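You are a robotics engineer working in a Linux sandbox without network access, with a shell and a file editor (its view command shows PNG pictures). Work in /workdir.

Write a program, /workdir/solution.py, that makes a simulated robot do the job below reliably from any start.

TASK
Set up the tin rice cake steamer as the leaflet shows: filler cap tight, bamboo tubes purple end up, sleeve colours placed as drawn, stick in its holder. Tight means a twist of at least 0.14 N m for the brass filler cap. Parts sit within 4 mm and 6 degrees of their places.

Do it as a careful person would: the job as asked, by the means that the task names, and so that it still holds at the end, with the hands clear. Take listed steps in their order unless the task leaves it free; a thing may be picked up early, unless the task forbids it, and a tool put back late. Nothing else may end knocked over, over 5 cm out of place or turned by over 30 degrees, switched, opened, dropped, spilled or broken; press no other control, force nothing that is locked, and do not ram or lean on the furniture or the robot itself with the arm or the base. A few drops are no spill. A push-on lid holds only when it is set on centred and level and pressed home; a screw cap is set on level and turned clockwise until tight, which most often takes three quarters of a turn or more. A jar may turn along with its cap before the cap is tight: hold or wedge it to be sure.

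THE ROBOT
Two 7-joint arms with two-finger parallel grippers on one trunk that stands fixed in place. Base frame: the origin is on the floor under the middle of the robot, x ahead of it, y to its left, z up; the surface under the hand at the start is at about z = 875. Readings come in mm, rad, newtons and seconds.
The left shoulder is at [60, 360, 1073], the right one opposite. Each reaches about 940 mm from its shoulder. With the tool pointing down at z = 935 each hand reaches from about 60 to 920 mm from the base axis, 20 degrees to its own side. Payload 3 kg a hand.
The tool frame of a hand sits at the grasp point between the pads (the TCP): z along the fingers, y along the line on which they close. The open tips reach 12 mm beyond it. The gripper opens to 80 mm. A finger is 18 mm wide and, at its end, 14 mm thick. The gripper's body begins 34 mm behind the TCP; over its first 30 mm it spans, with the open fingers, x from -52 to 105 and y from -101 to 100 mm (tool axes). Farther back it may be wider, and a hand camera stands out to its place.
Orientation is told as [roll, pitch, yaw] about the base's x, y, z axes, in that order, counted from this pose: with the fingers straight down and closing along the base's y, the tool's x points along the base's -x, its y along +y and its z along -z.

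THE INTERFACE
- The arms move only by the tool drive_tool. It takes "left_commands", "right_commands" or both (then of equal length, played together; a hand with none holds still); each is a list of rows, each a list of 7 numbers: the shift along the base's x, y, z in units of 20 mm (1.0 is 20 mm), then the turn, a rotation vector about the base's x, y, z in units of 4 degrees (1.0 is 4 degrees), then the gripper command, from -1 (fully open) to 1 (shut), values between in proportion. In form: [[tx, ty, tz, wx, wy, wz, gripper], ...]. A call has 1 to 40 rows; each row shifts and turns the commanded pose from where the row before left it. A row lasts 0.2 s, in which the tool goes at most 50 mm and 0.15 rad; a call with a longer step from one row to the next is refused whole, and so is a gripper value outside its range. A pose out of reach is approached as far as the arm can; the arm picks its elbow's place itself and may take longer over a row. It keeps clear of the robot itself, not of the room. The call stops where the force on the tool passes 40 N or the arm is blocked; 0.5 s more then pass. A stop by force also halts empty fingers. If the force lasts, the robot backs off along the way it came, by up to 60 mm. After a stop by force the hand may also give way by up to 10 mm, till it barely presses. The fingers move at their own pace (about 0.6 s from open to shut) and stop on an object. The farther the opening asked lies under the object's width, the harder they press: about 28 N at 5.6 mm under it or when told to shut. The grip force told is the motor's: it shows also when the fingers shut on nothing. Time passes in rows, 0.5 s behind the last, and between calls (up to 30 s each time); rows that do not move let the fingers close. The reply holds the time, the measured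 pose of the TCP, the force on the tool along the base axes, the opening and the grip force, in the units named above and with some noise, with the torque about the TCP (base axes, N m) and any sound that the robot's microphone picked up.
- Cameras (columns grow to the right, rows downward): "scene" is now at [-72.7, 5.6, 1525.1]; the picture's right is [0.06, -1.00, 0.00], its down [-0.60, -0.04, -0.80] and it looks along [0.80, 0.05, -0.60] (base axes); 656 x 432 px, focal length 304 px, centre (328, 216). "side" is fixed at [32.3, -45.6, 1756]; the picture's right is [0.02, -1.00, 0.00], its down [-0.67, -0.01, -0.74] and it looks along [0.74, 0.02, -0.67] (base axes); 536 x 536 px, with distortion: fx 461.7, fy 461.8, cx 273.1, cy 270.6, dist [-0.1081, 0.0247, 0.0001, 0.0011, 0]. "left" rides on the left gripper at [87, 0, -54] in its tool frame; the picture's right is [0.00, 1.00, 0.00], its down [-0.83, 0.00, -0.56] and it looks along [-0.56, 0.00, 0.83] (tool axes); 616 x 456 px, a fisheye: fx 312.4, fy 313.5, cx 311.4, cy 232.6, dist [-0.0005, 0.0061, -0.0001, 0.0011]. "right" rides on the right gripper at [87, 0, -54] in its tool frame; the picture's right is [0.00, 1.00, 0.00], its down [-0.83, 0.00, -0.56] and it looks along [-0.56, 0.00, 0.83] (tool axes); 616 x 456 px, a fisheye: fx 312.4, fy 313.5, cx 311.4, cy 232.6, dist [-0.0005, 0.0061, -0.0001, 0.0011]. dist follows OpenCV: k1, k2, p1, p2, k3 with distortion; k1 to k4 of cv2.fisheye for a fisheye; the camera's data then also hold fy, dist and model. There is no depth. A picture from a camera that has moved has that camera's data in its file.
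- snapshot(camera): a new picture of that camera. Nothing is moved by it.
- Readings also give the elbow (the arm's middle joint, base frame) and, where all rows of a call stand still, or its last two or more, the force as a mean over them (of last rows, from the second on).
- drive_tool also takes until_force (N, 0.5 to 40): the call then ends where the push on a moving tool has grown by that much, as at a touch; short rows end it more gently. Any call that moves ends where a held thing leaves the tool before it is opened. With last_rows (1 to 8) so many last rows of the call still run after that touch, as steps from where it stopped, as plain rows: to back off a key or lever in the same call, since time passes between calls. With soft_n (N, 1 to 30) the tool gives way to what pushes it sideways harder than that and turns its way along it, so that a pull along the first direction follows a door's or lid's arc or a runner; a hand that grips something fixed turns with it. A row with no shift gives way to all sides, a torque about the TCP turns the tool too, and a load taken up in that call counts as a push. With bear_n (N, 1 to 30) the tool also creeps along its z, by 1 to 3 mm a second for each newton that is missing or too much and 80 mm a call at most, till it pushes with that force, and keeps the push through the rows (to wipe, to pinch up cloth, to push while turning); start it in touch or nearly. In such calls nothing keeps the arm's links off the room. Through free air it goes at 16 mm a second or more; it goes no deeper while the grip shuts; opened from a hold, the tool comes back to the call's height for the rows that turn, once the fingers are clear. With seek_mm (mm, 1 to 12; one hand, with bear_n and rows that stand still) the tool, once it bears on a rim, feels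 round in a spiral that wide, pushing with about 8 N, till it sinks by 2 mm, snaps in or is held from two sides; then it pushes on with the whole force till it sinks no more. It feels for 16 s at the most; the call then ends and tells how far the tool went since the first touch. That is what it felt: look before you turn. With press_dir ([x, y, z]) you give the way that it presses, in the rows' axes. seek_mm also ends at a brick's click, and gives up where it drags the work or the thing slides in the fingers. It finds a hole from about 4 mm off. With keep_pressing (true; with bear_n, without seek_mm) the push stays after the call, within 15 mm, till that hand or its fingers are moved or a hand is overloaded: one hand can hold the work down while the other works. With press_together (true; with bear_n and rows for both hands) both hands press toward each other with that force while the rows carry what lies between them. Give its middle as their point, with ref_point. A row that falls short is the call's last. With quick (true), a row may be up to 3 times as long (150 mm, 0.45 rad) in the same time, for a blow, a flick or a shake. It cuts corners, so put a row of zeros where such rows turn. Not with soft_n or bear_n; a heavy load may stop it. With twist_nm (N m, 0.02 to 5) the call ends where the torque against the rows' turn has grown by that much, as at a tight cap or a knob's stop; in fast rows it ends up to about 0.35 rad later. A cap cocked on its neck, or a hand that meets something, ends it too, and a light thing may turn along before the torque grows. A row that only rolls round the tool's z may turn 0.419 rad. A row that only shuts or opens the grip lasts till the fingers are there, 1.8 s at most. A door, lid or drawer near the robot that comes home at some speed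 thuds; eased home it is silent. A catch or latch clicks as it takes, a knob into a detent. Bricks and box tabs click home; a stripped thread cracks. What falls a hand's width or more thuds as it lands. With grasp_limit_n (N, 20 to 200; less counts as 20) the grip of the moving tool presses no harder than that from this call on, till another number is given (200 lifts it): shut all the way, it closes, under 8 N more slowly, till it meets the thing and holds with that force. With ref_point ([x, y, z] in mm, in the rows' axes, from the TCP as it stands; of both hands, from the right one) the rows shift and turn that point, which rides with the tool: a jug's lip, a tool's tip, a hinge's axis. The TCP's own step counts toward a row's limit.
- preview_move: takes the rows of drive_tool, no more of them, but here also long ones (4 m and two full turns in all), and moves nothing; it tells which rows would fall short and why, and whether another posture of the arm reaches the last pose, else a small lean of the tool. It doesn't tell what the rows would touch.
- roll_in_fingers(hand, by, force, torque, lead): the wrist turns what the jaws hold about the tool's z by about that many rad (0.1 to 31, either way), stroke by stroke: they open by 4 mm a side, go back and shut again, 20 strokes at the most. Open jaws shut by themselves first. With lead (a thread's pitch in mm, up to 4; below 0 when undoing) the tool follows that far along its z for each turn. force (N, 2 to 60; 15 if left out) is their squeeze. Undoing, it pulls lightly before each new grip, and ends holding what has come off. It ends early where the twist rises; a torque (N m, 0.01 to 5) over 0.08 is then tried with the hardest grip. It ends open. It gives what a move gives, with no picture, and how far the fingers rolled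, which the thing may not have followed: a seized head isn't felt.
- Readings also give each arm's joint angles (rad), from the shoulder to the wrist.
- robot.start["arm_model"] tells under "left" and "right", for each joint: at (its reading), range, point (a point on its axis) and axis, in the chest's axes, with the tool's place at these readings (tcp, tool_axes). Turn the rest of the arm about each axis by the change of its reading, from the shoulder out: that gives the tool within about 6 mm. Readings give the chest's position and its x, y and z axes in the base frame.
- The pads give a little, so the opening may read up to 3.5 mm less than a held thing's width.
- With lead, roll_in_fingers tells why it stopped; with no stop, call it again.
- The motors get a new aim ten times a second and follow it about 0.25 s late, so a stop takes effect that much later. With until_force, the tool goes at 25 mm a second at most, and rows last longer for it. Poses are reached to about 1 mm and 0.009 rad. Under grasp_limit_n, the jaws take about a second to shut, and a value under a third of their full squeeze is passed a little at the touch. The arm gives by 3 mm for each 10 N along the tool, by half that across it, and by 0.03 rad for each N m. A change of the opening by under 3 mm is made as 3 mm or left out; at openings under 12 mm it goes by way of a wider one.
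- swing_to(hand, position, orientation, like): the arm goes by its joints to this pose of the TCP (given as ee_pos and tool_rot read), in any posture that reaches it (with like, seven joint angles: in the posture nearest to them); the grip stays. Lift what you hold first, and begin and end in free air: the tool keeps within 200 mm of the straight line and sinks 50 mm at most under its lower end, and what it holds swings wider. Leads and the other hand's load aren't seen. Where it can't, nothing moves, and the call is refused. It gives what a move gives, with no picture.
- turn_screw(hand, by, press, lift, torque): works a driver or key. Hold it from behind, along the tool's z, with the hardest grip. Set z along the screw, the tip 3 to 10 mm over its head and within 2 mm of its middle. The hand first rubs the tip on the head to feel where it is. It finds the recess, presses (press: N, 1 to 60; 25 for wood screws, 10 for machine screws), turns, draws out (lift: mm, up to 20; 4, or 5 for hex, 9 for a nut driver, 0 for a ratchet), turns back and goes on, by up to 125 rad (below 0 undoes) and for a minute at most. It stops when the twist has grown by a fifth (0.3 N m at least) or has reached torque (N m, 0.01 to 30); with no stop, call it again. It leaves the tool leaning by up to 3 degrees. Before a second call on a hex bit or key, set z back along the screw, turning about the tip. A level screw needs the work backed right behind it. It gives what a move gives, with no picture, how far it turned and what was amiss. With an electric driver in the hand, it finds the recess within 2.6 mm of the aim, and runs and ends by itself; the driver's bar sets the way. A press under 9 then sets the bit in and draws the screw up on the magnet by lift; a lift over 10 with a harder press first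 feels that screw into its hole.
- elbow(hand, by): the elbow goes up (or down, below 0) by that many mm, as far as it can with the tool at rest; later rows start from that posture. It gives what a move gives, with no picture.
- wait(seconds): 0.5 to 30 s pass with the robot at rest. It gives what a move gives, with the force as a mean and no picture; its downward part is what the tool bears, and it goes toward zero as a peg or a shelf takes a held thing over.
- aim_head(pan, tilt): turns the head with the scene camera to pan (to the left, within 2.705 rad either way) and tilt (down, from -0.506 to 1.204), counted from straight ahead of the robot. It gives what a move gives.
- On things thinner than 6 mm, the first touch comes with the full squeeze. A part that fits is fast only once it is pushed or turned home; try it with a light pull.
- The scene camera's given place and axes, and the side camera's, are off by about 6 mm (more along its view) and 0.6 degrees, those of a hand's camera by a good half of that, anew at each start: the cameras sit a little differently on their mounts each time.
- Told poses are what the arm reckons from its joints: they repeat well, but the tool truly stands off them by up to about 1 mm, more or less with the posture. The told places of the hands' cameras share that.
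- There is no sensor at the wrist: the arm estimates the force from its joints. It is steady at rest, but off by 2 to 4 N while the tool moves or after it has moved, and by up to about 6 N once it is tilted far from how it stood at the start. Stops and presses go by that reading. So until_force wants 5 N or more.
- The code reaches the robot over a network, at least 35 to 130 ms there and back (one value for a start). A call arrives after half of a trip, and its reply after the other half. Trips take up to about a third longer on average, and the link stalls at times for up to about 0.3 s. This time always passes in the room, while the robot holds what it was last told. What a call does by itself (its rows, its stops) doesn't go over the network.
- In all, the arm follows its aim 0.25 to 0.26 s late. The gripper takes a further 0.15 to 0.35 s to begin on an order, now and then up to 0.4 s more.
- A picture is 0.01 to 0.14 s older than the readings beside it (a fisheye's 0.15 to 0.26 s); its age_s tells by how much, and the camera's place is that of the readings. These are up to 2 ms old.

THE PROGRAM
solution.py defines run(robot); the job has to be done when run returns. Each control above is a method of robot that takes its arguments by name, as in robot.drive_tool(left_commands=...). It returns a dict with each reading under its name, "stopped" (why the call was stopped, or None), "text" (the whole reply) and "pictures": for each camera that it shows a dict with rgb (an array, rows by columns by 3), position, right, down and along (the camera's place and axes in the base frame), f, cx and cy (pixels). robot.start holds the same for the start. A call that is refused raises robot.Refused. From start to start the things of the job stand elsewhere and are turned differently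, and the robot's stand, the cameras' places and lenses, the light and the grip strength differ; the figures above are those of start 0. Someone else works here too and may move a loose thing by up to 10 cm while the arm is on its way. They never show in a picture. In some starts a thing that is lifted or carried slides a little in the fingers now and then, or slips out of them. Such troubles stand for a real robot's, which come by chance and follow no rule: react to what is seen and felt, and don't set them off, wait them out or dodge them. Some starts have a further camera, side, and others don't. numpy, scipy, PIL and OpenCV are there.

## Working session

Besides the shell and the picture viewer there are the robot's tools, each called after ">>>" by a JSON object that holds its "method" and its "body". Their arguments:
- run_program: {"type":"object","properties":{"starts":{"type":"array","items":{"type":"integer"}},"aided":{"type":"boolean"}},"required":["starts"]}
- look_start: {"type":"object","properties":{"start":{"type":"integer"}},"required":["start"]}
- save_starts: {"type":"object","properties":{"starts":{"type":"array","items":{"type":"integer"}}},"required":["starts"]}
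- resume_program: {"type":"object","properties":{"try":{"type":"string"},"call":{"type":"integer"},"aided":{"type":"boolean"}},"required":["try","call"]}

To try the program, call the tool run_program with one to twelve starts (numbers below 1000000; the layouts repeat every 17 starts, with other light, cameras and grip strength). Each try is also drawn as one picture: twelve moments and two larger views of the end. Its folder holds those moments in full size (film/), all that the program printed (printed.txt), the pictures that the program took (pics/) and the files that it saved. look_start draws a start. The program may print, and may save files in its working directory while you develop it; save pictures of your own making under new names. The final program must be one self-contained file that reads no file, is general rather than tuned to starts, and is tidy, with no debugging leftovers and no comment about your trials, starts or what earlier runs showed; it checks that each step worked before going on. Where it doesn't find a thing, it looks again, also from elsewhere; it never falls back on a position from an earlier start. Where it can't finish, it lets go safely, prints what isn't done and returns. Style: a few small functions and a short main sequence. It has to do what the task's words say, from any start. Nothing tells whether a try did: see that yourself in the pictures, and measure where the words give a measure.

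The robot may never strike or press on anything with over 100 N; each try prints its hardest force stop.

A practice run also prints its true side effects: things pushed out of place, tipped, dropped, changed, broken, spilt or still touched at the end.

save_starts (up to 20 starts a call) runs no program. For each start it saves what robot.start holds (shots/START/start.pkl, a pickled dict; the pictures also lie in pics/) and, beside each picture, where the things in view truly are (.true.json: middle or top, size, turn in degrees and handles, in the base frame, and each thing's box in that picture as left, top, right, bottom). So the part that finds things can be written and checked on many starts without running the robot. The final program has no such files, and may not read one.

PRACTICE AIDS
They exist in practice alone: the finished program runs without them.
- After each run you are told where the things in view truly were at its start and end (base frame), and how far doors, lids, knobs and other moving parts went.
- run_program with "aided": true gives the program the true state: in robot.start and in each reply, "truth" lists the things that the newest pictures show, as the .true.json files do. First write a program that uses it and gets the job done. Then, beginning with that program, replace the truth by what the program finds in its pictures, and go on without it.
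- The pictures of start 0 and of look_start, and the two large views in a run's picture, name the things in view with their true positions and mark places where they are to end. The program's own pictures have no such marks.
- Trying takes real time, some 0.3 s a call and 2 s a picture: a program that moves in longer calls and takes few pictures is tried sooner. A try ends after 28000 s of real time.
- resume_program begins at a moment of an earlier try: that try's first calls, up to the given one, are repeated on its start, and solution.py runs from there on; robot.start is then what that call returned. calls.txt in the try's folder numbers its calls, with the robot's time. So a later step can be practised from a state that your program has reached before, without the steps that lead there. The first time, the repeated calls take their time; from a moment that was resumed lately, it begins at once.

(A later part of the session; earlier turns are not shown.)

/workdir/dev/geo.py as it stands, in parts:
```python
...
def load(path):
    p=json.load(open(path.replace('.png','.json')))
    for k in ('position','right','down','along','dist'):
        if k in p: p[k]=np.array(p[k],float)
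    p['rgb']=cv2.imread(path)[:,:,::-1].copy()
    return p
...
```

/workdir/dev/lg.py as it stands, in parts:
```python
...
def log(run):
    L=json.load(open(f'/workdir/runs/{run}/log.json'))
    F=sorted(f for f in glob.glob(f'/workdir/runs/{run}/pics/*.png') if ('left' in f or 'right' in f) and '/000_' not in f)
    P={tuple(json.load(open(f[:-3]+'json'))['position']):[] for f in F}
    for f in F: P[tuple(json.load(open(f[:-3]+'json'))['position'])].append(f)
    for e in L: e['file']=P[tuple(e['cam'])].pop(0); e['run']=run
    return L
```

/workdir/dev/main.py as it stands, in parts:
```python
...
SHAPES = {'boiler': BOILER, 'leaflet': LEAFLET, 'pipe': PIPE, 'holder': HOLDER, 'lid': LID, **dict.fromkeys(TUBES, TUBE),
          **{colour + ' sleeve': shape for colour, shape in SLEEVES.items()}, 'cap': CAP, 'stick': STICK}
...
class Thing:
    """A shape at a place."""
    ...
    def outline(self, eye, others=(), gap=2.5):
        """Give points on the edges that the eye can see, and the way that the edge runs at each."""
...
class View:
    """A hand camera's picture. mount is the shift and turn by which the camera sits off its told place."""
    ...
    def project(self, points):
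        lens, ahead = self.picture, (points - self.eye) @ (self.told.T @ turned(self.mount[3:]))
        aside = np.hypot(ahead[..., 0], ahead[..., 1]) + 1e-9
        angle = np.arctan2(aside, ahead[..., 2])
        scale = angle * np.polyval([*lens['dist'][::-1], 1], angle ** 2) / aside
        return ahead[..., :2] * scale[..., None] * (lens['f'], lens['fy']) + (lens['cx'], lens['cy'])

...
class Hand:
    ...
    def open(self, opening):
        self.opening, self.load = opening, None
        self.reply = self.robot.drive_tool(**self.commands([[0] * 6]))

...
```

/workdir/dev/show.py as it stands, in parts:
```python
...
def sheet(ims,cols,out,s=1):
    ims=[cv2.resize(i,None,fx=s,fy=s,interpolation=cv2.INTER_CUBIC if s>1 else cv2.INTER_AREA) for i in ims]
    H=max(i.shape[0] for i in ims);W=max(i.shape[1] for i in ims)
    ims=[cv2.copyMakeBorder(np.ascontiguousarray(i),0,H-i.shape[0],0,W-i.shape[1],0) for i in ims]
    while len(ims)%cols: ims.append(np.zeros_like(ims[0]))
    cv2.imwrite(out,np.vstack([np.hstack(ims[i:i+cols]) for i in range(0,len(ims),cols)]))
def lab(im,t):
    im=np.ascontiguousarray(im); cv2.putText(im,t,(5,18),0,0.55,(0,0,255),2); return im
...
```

View /workdir/runs/025_start2/film.png

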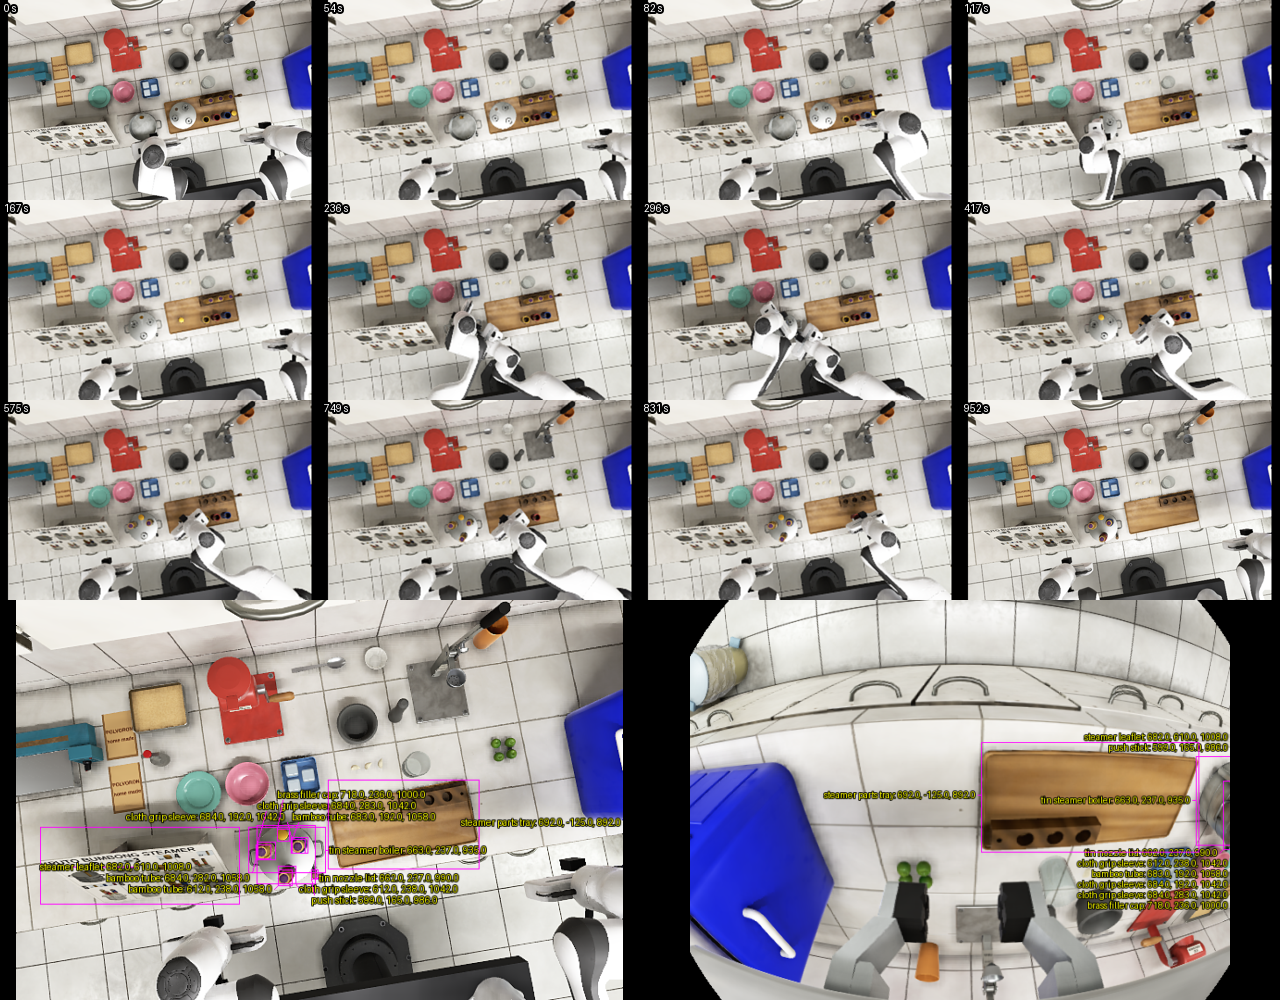

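```bash
cd /workdir; grep -v "by refresh\|SHORT\|CHOOSE" runs/025_start5/out.txt | cut -c1-170 | grep -v "by pick\|STOP right put_down" | sed -n 14,200p
```

```text
   SEE stick #3 right r300 0.52 by search [ 720.  -317.1  880.4] d tilt 0.7 ERR [-8.1 -0.1 -1.1] tt 1 1.5s
   MOUNT right [-0.8  3.3  3.9 -4.2  2.   0.6] [697.9  -3.8 881. ] ERR [-0.1  0.2  0. ] tt 0 dyaw -0.8
   MOUNT left [-4.5  3.3 -0.3 -3.9 -0.  -2.1] [698.1  -4.8 881. ] ERR [ 0.1 -0.8 -0. ] tt 0 dyaw -0.5
STEP read the leaflet 72.9 cpu 22
   SEE leaflet #13 left r20 0.84 by read_leaflet [626.6 447.4 936.4] d[ 3.2 -4.6  1.5] tilt 59.8  0.0s
   COLOURS [('yellow sleeve', 'left tube'), ('blue sleeve', 'right tube'), ('red sleeve', 'front tube')]
STEP put on the lid 79.7 cpu 23
   SEE boiler #15 left r14 0.73 by measure_boiler [696.4 240.6 875. ] d[ 5.1 -4.8 -0. ] tilt 0.0 ERR [ 0.4 -0.4 -0. ] tt 0 dyaw -0.5 0.1s
   LOAD lid #18 left 0.46 tcp in thing [ -1.  -50.6  26.1] tilt 0.3 w 38.6 ERR [-0.5  0.2  1.1] tt 0 dyaw -0.8
   LOAD lid #19 left 0.44 tcp in thing [ -0.2 -51.5  26.1] tilt 0.2 w 38.6 ERR [ 0.2 -0.   0.9] tt 1 dyaw 0.3
   STOP left insert [ 645.1  239.4 1000.2] to [644.9 239.  992.9] [-88.   10.1] F [ 2.4 -0.3 -0.1] w 38.6 stopped in row 14 (left hand): the force on t 
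   SEE lid #20 left r10 0.59 by in_place [695.4 239.6 972.5] d[-1.  -1.  -0.5] tilt 0.3 ERR [-0.6 -0.5 -0.5] tt 0 dyaw 0.1 0.0s
STEP put on the cap 128.9 cpu 24
   LOAD cap #23 right 0.14 tcp in thing [ 0.2 -2.1 27.1] tilt 0.3 w 30.8 ERR [-0.4 -0.4  1.1] tt 1
  MISHAP choose: there is no room for the left hand
cap there is no room for the left hand
   SEE cap #24 left r10 0.03 LOW by in_place [752.2 248.6 989.9] d[ 1.8  7.  -0.1] tilt 0.0 ERR [ 78.2 240.6 108.9] tt 0 0.0s
put on the cap: it is not in its place
   LOAD cap #27 left 0.50 tcp in thing [-0.  -0.2 27.1] tilt 0.2 w 30.8 ERR [-0.1  0.6  0.3] tt 0
   LOAD cap #28 left 0.41 tcp in thing [ 0.   0.3 30.2] tilt 0.1 w 30.4 ERR [-0.1  0.4 -0.2] tt 0
   SEE pipe #28 left r8 0.89 by insert [751.1 243.4 995. ] d[0.7 1.9 0. ] tilt 0.0  0.0s
   STOP left insert [ 750.6  244.2 1020. ] to [ 751.4  243.4 1014.2] [-89.8  12.4] F [1.4 0.4 2.8] w 30.4 stopped in row 7 (left hand): the force on th 
   SEE cap #29 left r10 0.64 by in_place [750.4 242.4 990.1] d[-0.8 -1.   0.1] tilt 0.0 ERR [-0.6 -1.6  0.1] tt 0 0.0s
STEP tighten the cap 226.0 cpu 27
   SEE holder #30 right r8 0.60 by hold_boiler [637.4 165.7 959. ] d[1.2 2.3 0. ] tilt 0.0  0.0s
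   SEE cap #31 left r8 0.75 by tighten [750.7 242.1 989.7] d[ 0.3 -0.3 -0.4] tilt 0.2 ERR [ 0.7 -1.  -0.3] tt 0 0.0s
   STOP left tighten [ 750.9  241.8 1015.7] to [ 750.7  242.  1015.3] [-65.1  11.8] F [1.  1.1 1.3] w 30.4 stopped in row 19 (left hand): the torque gre 
   TORQUE 0.43 [-81.1  11.8]
   TORQUE 0.36 [39. 12.]
   SEE cap #32 left r10 0.68 by in_place [751.1 240.  983.9] d[-0.  -3.4 -0.1] tilt 0.1 ERR [-0.9 -1.  -0.1] tt 0 0.0s
STEP put in the left tube 391.9 cpu 28
   LOAD tube #35 right 0.77 tcp in thing [  0.2   0.1 132.3] tilt 0.1 w 29.2 ERR [-0.8 -0.1  1.1] tt 0
  MISHAP choose: there is no room for the left hand
left tube there is no room for the left hand
   SEE tube #36 left r10 0.00 LOW by in_place [715.3 296.  982.8] d[ 0.5 10.4 -0.2] tilt 0.2 ERR [ 42.4 284.8 101.8] tt 0 0.0s
put in the left tube: it is not in its place
   LOAD tube #39 left 0.70 tcp in thing [ -0.9   1.  131.5] tilt 0.5 w 29.2 ERR [-0.1 -1.3  0.4] tt 0
   LOAD tube #40 left 0.79 tcp in thing [ -1.2   0.3 131. ] tilt 0.4 w 29.2 ERR [ 0.5 -0.9  0.5] tt 1
   SEE lid #40 left r8 0.51 by insert [695.4 239.5 973. ] d[-0.1 -0.1  0. ] tilt 0.0 ERR [-0.6 -0.5 -0. ] tt 0 dyaw 0.2 0.0s
   STOP left insert [ 713.8  284.9 1114.4] to [ 714.2  284.6 1108. ] [-6.5 20.3] F [2.  2.6 2.1] w 29.2 stopped in row 14 (left hand): the force on t 
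   SEE tube #41 left r10 0.64 by in_place [716.6 286.1 982.6] d[ 1.   0.9 -0.4] tilt 0.1 ERR [ 1.5 -0.  -0.4] tt 0 0.0s
STEP put in the right tube 483.1 cpu 31
   LOAD tube #44 right 0.77 tcp in thing [ -0.7   0.9 132.3] tilt 0.2 w 29.2 ERR [-0.5  0.2  0.3] tt 0
  MISHAP choose: there is no room for the left hand
right tube there is no room for the left hand
   SEE tube #45 left r10 0.00 LOW by in_place [718.3 204.5 982.8] d[ 0.9  9.9 -0.2] tilt 0.1 ERR [  3.2 -81.4  -0.2] tt 0 0.0s
put in the right tube: it is not in its place
   LOAD tube #48 left 0.60 tcp in thing [ -0.1  -0.1 132.2] tilt 0.2 w 29.6 ERR [-0.2 -0.9  0.1] tt 0
   LOAD tube #49 left 0.71 tcp in thing [ -0.6  -0.  132.5] tilt 0.3 w 29.6 ERR [ 0.7 -0.6 -0.3] tt 0
   SEE lid #49 left r8 0.42 by insert [695.6 239.5 973. ] d[ 0.2  0.  -0. ] tilt 0.0 ERR [-0.4 -0.5 -0. ] tt 0 dyaw -0.0 0.0s
   STOP left insert [ 716.8  195.4 1116. ] to [ 716.9  195.1 1109.5] [ 5.8 20.3] F [0.3 0.9 2.1] w 29.6 stopped in row 14 (left hand): the force on t 
   SEE tube #50 left r10 0.64 by in_place [718.2 194.2 982.6] d[ 0.7 -0.3 -0.4] tilt 0.1 ERR [ 1.  -0.8 -0.4] tt 0 0.0s
STEP put in the front tube 575.5 cpu 34
   LOAD tube #53 right 0.78 tcp in thing [ -2.1   0.7 131.5] tilt 0.4 w 29.2 ERR [-1.2  0.3  0.5] tt 0
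  MISHAP choose: there is no room for the left hand
front tube there is no room for the left hand
   SEE tube #54 left r10 0.01 LOW by in_place [639.2 241.  982.7] d[-6.4  2.3 -0.3] tilt 0.2 ERR [-76.  -44.8  -0.3] tt 0 0.0s
put in the front tube: it is not in its place
   LOAD tube #57 left 0.65 tcp in thing [ -0.9   0.5 131.7] tilt 0.5 w 29.2 ERR [ 0.2 -0.6  0.4] tt 1
   LOAD tube #58 left 0.75 tcp in thing [ -0.7   0.6 131.8] tilt 0.4 w 29.2 ERR [ 0.1 -1.1 -0.2] tt 0
   SEE lid #58 left r8 0.54 by insert [695.1 239.6 973. ] d[-0.5  0.1  0. ] tilt 0.0 ERR [-0.9 -0.4 -0. ] tt 0 dyaw 0.2 0.0s
   STOP left insert [ 643.8  237.6 1114.7] to [ 644.3  238.3 1108.8] [-11.6  20. ] F [2.9 1.8 1.7] w 29.2 stopped in row 14 (left hand): the force on t 
   SEE tube #59 left r10 0.80 by in_place [644.9 238.4 983.3] d[-0.1 -0.1  0.3] tilt 0.1 ERR [-0.2 -0.7  0.3] tt 0 0.0s
STEP put in the yellow sleeve 664.7 cpu 36
   LOAD sleeve #62 right 0.63 tcp in thing [ 0.  -0.6 64.4] tilt 0.2 w 39.8 ERR [-0.9  0.   0.2] tt 0
  MISHAP choose: there is no room for the left hand
yellow sleeve there is no room for the left hand
   POSTURE right [-0.942, -0.459, 0.73, 2.049, 0.3, 1.449, -0.311]
   SEE sleeve #63 left r10 0.25 LOW by in_place [ 713.4  291.2 1006.5] d[-3.1  5.1 -0.1] tilt 0.1 ERR [ 38.4 280.1 125.5] tt 0 0.0s
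put in the yellow sleeve: it is not in its place
   POSTURE right [-0.976, -0.457, 0.754, 2.033, 0.309, 1.466, -0.309]
   LOAD sleeve #66 left 0.65 tcp in thing [ 0.1 -0.4 64.2] tilt 0.1 w 39.8 ERR [-0.7 -0.6 -0.2] tt 0
   POSTURE right [-0.976, -0.457, 0.754, 2.033, 0.309, 1.466, -0.309]
   LOAD sleeve #67 left 0.67 tcp in thing [ 0.3 -0.5 64.6] tilt 0.1 w 39.8 ERR [-0.1 -0.6  0.2] tt 0
   SEE tube #67 left r8 0.78 by insert [716.  285.6 982.7] d[-0.6 -0.5  0.1] tilt 0.2 ERR [ 0.8 -0.3 -0.3] tt 0 0.0s
   POSTURE right [-0.976, -0.457, 0.754, 2.033, 0.309, 1.466, -0.309]
   SEE sleeve #68 left r10 0.58 by in_place [ 716.9  285.  1006.5] d[ 1.  -0.6 -0.2] tilt 0.2 ERR [ 1.  -0.9 -0.5] tt 0 0.0s
STEP put in the blue sleeve 764.9 cpu 39
   LOAD sleeve #71 right 0.73 tcp in thing [ 0.6 -0.2 64.2] tilt 0.6 w 39.4 ERR [-0.7 -0.   0.3] tt 1
  MISHAP choose: there is no room for the left hand
blue sleeve there is no room for the left hand
   POSTURE right [-0.695, -0.382, 0.543, 2.053, 0.195, 1.424, -0.215]
   SEE sleeve #72 left r10 0.09 LOW by in_place [ 708.8  190.2 1006.9] d[-9.3 -4.   0.3] tilt 0.0 ERR [ -7.2 -95.8  -0.1] tt 0 0.0s
put in the blue sleeve: it is not in its place
   SEE sleeve #74 right r300 0.65 by search [ 673.9 -126.6  881.6] d tilt 0.3 ERR [-0.  -0.7  0.6] tt 0 1.9s
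   LOAD sleeve #77 left 0.72 tcp in thing [ 0.7  0.8 63.8] tilt 0.2 w 40.2 ERR [-0.2 -0.9  0. ] tt 0
   LOAD sleeve #78 left 0.48 tcp in thing [ 0.3  0.2 62.1] tilt 0.5 w 39.4 ERR [ 0.1 -3.8  2.4] tt 2
   SEE tube #78 left r8 0.76 by insert [718.  194.7 983. ] d[-0.2  0.5  0.4] tilt 0.2 ERR [ 0.8 -0.4 -0. ] tt 0 0.0s
   SEE sleeve #79 left r10 0.61 by in_place [ 717.3  194.5 1007.1] d[-0.6 -0.1  0.1] tilt 0.2 ERR [-0.6 -0.6  0.1] tt 0 0.0s
STEP put in the red sleeve 873.6 cpu 44
   LOAD sleeve #82 right 0.65 tcp in thing [ 0.4 -0.1 64.2] tilt 0.2 w 40.2 ERR [-0.7  0.2  0.1] tt 0
  MISHAP choose: there is no room for the left hand
red sleeve there is no room for the left hand
   POSTURE right [-0.703, -0.387, 0.55, 2.056, 0.204, 1.421, -0.223]
   SEE sleeve #83 left r10 0.06 LOW by in_place [ 646.3  243.3 1007. ] d[ 1.4  4.9 -0.4] tilt 0.1 ERR [-69.7 -42.8  -0. ] tt 0 0.0s
put in the red sleeve: it is not in its place
   POSTURE right [-0.75, -0.396, 0.585, 2.049, 0.216, 1.429, -0.236]
  MISHAP check_load: it has slid too far in the fingers
red sleeve it has slid too far in the fingers
   POSTURE right [-0.75, -0.396, 0.585, 2.049, 0.216, 1.429, -0.236]
   STOP left put_down [673.   10.  953.1] to [673.8   9.6 935.1] [-49.6  20.1] F [-0.1  0.4  2.2] w 39.4 stopped in row 13 (left hand): the force on t 
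   POSTURE right [-0.749, -0.394, 0.585, 2.047, 0.216, 1.429, -0.234]
   SEE sleeve #87 left r10 0.06 LOW by in_place [ 645.7  243.5 1007. ] d[ 0.8  5.1 -0.3] tilt 0.1 ERR [-70.4 -42.6   0. ] tt 0 0.0s
put in the red sleeve: it is not in its place
   POSTURE right [-0.777, -0.401, 0.606, 2.047, 0.227, 1.433, -0.243]
   LOAD sleeve #90 left 0.70 tcp in thing [ 0.3 -0.5 63.6] tilt 0.6 w 39.8 ERR [-0.8 -0.4  0.3] tt 1
   POSTURE right [-0.777, -0.401, 0.606, 2.047, 0.227, 1.433, -0.243]
   LOAD sleeve #91 left 0.64 tcp in thing [-0.3 -0.1 63.5] tilt 0.5 w 39.4 ERR [-0.8 -0.5  0.4] tt 1
   SEE tube #91 left r8 0.78 by insert [644.8 237.7 983.3] d[-0.1 -0.7  0. ] tilt 0.2 ERR [-0.4 -1.3  0.3] tt 0 0.0s
   POSTURE right [-0.777, -0.401, 0.606, 2.047, 0.227, 1.433, -0.243]
   SEE sleeve #92 left r10 0.67 by in_place [ 647.2  237.8 1006.8] d[ 2.5  0.1 -0.5] tilt 0.5 ERR [ 1.  -0.4 -0.2] tt 0 0.0s
STEP put in the stick 1015.8 cpu 48
   LOAD stick #95 right 0.63 tcp in thing [  2.   -0.9 158.2] tilt 1.1 w 15.2 ERR [0.2 0.4 0.5] tt 0
   LOAD stick #96 right 0.64 tcp in thing [  0.9  -0.1 158.4] tilt 0.4 w 15.2 ERR [-0.5 -0.1  0.3] tt 1
   SEE holder #96 right r8 0.70 by insert [634.5 166.4 959. ] d[-2.8  0.7  0. ] tilt 0.0  0.0s
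   STOP right insert [ 635.9  167.6 1057.5] to [ 634.8  167.4 1051.3] [42.5 27.5] F [-1.1  0.7  2.3] w 15.2 stopped in row 26 (right hand): the force on  
   POSTURE right [-0.686, -0.379, 0.538, 2.051, 0.19, 1.424, -0.208]
   SEE stick #97 left r10 0.65 by in_place [635.1 165.1 898.7] d[ 0.6 -1.3 -0.3] tilt 0.1 ERR [ 0.1 -0.7  0.2] tt 0 0.0s
The steamer is set up.
   POSTURE right [-0.686, -0.379, 0.538, 2.051, 0.19, 1.424, -0.208]
```

```bash
cd /workdir; ls runs/025_start2 | head -20; grep -n "preview" runs/025_start2/calls.txt | sed -n 1,12p | cut -c1-300; cat runs/025_start2/printed.txt | cut -c1-300
```

```text
calls.txt
film
film.png
log.json
out.txt
pics
printed.txt
solution.py
56:56 94.0 s preview_move
65:65 106.4 s preview_move
80:80 129.8 s preview_move
89:89 142.7 s preview_move
96:96 155.2 s preview_move
97:97 155.3 s preview_move
98:98 155.3 s preview_move
99:99 155.4 s preview_move
100:100 155.4 s preview_move
101:101 155.4 s preview_move
102:102 155.5 s preview_move
103:103 155.5 s preview_move
['put in the right tube: it is not in its place', 'put in the front tube: it is not in its place', 'put in the yellow sleeve: it is not in its place', 'put in the blue sleeve: it is not in its place', 'put in the red sleeve: it is not in its place', 'The steamer is set up.'] The steamer is set up.
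```

```bash
cd /workdir; cat dev/show.py dev/lg.py; grep -n -A12 "put in the blue sleeve 764" runs/025_start5/out.txt | cut -c1-170; grep -A22 "blue sleeve: it is not" runs/025_start5/out.txt | cut -c1-170; ls runs/025_start5/pics | head -5
```

```text
import sys,cv2,numpy as np
from lg import log
def sheet(ims,cols,out,s=1):
    ims=[cv2.resize(i,None,fx=s,fy=s,interpolation=cv2.INTER_CUBIC if s>1 else cv2.INTER_AREA) for i in ims]
    H=max(i.shape[0] for i in ims);W=max(i.shape[1] for i in ims)
    ims=[cv2.copyMakeBorder(np.ascontiguousarray(i),0,H-i.shape[0],0,W-i.shape[1],0) for i in ims]
    while len(ims)%cols: ims.append(np.zeros_like(ims[0]))
    cv2.imwrite(out,np.vstack([np.hstack(ims[i:i+cols]) for i in range(0,len(ims),cols)]))
def lab(im,t):
    im=np.ascontiguousarray(im); cv2.putText(im,t,(5,18),0,0.55,(0,0,255),2); return im
if __name__=='__main__':
    L=log(sys.argv[1]); idx=eval(sys.argv[2])
    sheet([lab(cv2.imread(L[i]['file'])[::-1,::-1],f"{i} {L[i]['tag']} {L[i]['hand']}") for i in idx],3,'/tmp/v.png')
import json,glob,os,numpy as np
from geo import load
def log(run):
    L=json.load(open(f'/workdir/runs/{run}/log.json'))
    F=sorted(f for f in glob.glob(f'/workdir/runs/{run}/pics/*.png') if ('left' in f or 'right' in f) and '/000_' not in f)
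    P={tuple(json.load(open(f[:-3]+'json'))['position']):[] for f in F}
    for f in F: P[tuple(json.load(open(f[:-3]+'json'))['position'])].append(f)
    for e in L: e['file']=P[tuple(e['cam'])].pop(0); e['run']=run
    return L
209:STEP put in the blue sleeve 764.9 cpu 39
210-   SEE sleeve #69 right r14 0.68 by refresh [ 634.2 -187.1  884.2] d[ 0.2 -0.7 -0. ] tilt 0.3 ERR [-0.7 -0.3  3.1] tt 0 0.0s
211-   SEE sleeve #69 right r14 0.84 by refresh [ 629.4 -250.6  883. ] d[ 0.1 -0.5  0.2] tilt 0.2 ERR [-1.5  0.6  2. ] tt 0 0.0s
212-   SEE stick #69 right r14 0.71 by refresh [ 733.1 -318.5  879. ] d[ 0.5  0.4 -0. ] tilt 1.1 ERR [ 2.5 -1.8 -1.5] tt 0 0.0s
213-   CHOOSE right [ 629.6 -250.3  947. ] [40.9 20. ] room 11.8 stretch 448
214-   SEE sleeve #70 right r14 0.80 by pick [ 630.  -250.   881.6] d[ 0.6  0.5 -1.4] tilt 0.1 ERR [-1.   0.9  0.6] tt 0 0.0s
215-   LOAD sleeve #71 right 0.73 tcp in thing [ 0.6 -0.2 64.2] tilt 0.6 w 39.4 ERR [-0.7 -0.   0.3] tt 1
216-   CHOOSE right [674.    9.8 945.2] [31.1 19.8] room 46.9 stretch 571
217-   STOP right put_down [674.3  10.6 946.4] to [674.    9.8 927.2] [31.1 19.5] F [-0.3 -1.1  1.5] w 39.4 stopped in row 13 (right hand): the force on  
218-  MISHAP choose: there is no room for the left hand
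219-blue sleeve there is no room for the left hand
220-   POSTURE right [-0.695, -0.382, 0.543, 2.053, 0.195, 1.424, -0.215]
221-   SEE sleeve #72 left r10 0.09 LOW by in_place [ 708.8  190.2 1006.9] d[-9.3 -4.   0.3] tilt 0.0 ERR [ -7.2 -95.8  -0.1] tt 0 0.0s
put in the blue sleeve: it is not in its place
   SEE sleeve #73 right r14 0.01 LOW by refresh [ 648.  -195.5  884.1] d[13.8 -8.4 -0. ] tilt 0.3 ERR [-26.  -69.7   3.1] tt 0 0.0s
   SEE sleeve #73 right r14 0.79 by refresh [673.1  11.3 881.9] d[ 0.2  0.2 -0.3] tilt 0.5 ERR [0.4 0.1 0.9] tt 0 0.0s
   SEE stick #73 right r14 0.67 by refresh [ 732.6 -319.7  878.9] d[-0.4 -1.2 -0.1] tilt 1.1 ERR [ 2.2 -2.8 -1.6] tt 0 0.0s
   SEE sleeve #74 right r300 0.65 by search [ 673.9 -126.6  881.6] d tilt 0.3 ERR [-0.  -0.7  0.6] tt 0 1.9s
   CHOOSE left [673.6  11.  945.9] [-49.6  20. ] room 14.4 stretch 565
   SEE sleeve #76 left r14 0.80 by pick [672.8  10.4 880.9] d[-0.3 -0.9 -1. ] tilt 0.2 ERR [-0.2 -0.7 -0.1] tt 0 0.0s
   LOAD sleeve #77 left 0.72 tcp in thing [ 0.7  0.8 63.8] tilt 0.2 w 40.2 ERR [-0.2 -0.9  0. ] tt 0
   CHOOSE left [ 717.3  195.1 1108.4] [75.9 20. ] room 15.2 stretch 679
   LOAD sleeve #78 left 0.48 tcp in thing [ 0.3  0.2 62.1] tilt 0.5 w 39.4 ERR [ 0.1 -3.8  2.4] tt 2
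   SEE tube #78 left r8 0.76 by insert [718.  194.7 983. ] d[-0.2  0.5  0.4] tilt 0.2 ERR [ 0.8 -0.4 -0. ] tt 0 0.0s
   SEE sleeve #79 left r10 0.61 by in_place [ 717.3  194.5 1007.1] d[-0.6 -0.1  0.1] tilt 0.2 ERR [-0.6 -0.6  0.1] tt 0 0.0s
STEP put in the red sleeve 873.6 cpu 44
   SEE sleeve #80 right r14 0.68 by refresh [ 673.5 -126.1  881.8] d[-0.3  0.5  0.2] tilt 0.4 ERR [-0.3 -0.3  0.8] tt 0 0.0s
   SEE stick #80 right r14 0.73 by refresh [ 732.6 -318.8  878.9] d[-0.1  0.9 -0. ] tilt 1.2 ERR [ 2.  -1.9 -1.6] tt 0 0.0s
   CHOOSE right [ 673.9 -126.4  945.8] [20.8 20. ] room 22.5 stretch 512
   SEE sleeve #81 right r14 0.76 by pick [ 673.6 -125.7  881.4] d[ 0.   0.4 -0.5] tilt 0.2 ERR [-0.4  0.2  0.4] tt 0 0.0s
   LOAD sleeve #82 right 0.65 tcp in thing [ 0.4 -0.1 64.2] tilt 0.2 w 40.2 ERR [-0.7  0.2  0.1] tt 0
   CHOOSE right [673.5  10.2 945.2] [31.1 19.9] room 47.2 stretch 570
   STOP right put_down [674.2   9.2 944.7] to [673.5  10.2 927.2] [30.9 19.8] F [-1.8  0.5  2.9] w 40.2 stopped in row 13 (right hand): the force on  
  MISHAP choose: there is no room for the left hand
red sleeve there is no room for the left hand
   POSTURE right [-0.703, -0.387, 0.55, 2.056, 0.204, 1.421, -0.223]
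000_left.json
000_left.png
000_right.json
000_right.png
000_scene.json
```

```bash
cd /workdir; cat > dev/v1.py <<'E'
import sys,cv2,numpy as np,json,importlib
from lg import log
from geo import load
from show import sheet,lab
import main as M
def pic(f):
    j=json.load(open(f[:-3]+'json')); j['rgb']=cv2.imread(f)[:,:,::-1].copy()
    for k in ('position','right','down','along'): j[k]=np.array(j[k],float)
    return j
def view(e): return M.View(pic(e['file']),np.array(e['mount']))
def draw(v,things,s=2,others=(),cols=((0,255,0),(0,0,255),(255,0,0),(0,255,255))):
    im=cv2.resize(v.picture['rgb'][:,:,::-1],None,fx=s,fy=s,interpolation=cv2.INTER_CUBIC)
    for i,t in enumerate(things):
        p,_=t.outline(v.eye,others)
        if len(p):
            for q in v.project(p): cv2.circle(im,tuple(int(round((c+.5)*s-.5)) for c in q),1,cols[i%len(cols)],-1)
    return im
def thing(e,n): return M.Thing(M.SHAPES[n],e['things'][n][0],np.array(e['things'][n][1]))
if __name__=='__main__':
    L=log(sys.argv[1]); ims=[]
    for i in eval(sys.argv[2]):
        e=L[i-1]; v=view(e); ims.append(lab(draw(v,[thing(e,n) for n in sys.argv[3:]])[::-1,::-1],f"#{e['n']} {e['hand']}"))
    sheet(ims,2,'/tmp/v.png',.75)
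E
dev/py dev/v1.py 025_start5 "[77,78,86,85]" "blue sleeve" ; dev/py - <<'E'
from lg import log
L=log('025_start5')
for i in (76,77,78): 
    e=L[i-1]; print(e['tcp'],e['att'],[t for t in e['truth'] if 'sleeve' in t['name']])
E
```

```text
[673.6244634557232, 11.026125650291489, 1000.8529798116867] [-49.638356220351696, 20.0] [{'name': 'cloth grip sleeve', 'centre': [674.0, -126.0, 916.0], 'yaw': -96.0, 'tilt': 0, 'foot_top_z': [881.0, 951.0]}, {'name': 'cloth grip sleeve', 'centre': [673.0, 11.0, 916.0], 'yaw': -104.0, 'tilt': 0, 'foot_top_z': [881.0, 951.0]}, {'name': 'cloth grip sleeve', 'centre': [716.0, 286.0, 1042.0], 'yaw': -37.0, 'tilt': 0, 'foot_top_z': [1007.0, 1077.0]}]
[672.8586805217385, 10.180520750312452, 989.885531130211] [-49.638356220351696, 20.0] [{'name': 'cloth grip sleeve', 'centre': [674.0, -126.0, 916.0], 'yaw': -96.0, 'tilt': 0, 'foot_top_z': [881.0, 951.0]}, {'name': 'cloth grip sleeve', 'centre': [672.0, 11.0, 961.0], 'yaw': -104.0, 'tilt': 0, 'foot_top_z': [926.0, 996.0]}, {'name': 'cloth grip sleeve', 'centre': [716.0, 286.0, 1042.0], 'yaw': -37.0, 'tilt': 0, 'foot_top_z': [1007.0, 1077.0]}]
[668.8365523900969, 207.33470584177815, 1208.4412591622827] [75.85114487773636, 19.968680329716143] [{'name': 'cloth grip sleeve', 'centre': [674.0, -126.0, 916.0], 'yaw': -96.0, 'tilt': 0, 'foot_top_z': [881.0, 951.0]}, {'name': 'cloth grip sleeve', 'centre': [669.0, 211.0, 1179.0], 'yaw': 33.0, 'tilt': 2, 'foot_top_z': [1143.0, 1215.0]}, {'name': 'cloth grip sleeve', 'centre': [716.0, 286.0, 1042.0], 'yaw': -37.0, 'tilt': 0, 'foot_top_z': [1007.0, 1077.0]}]
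```

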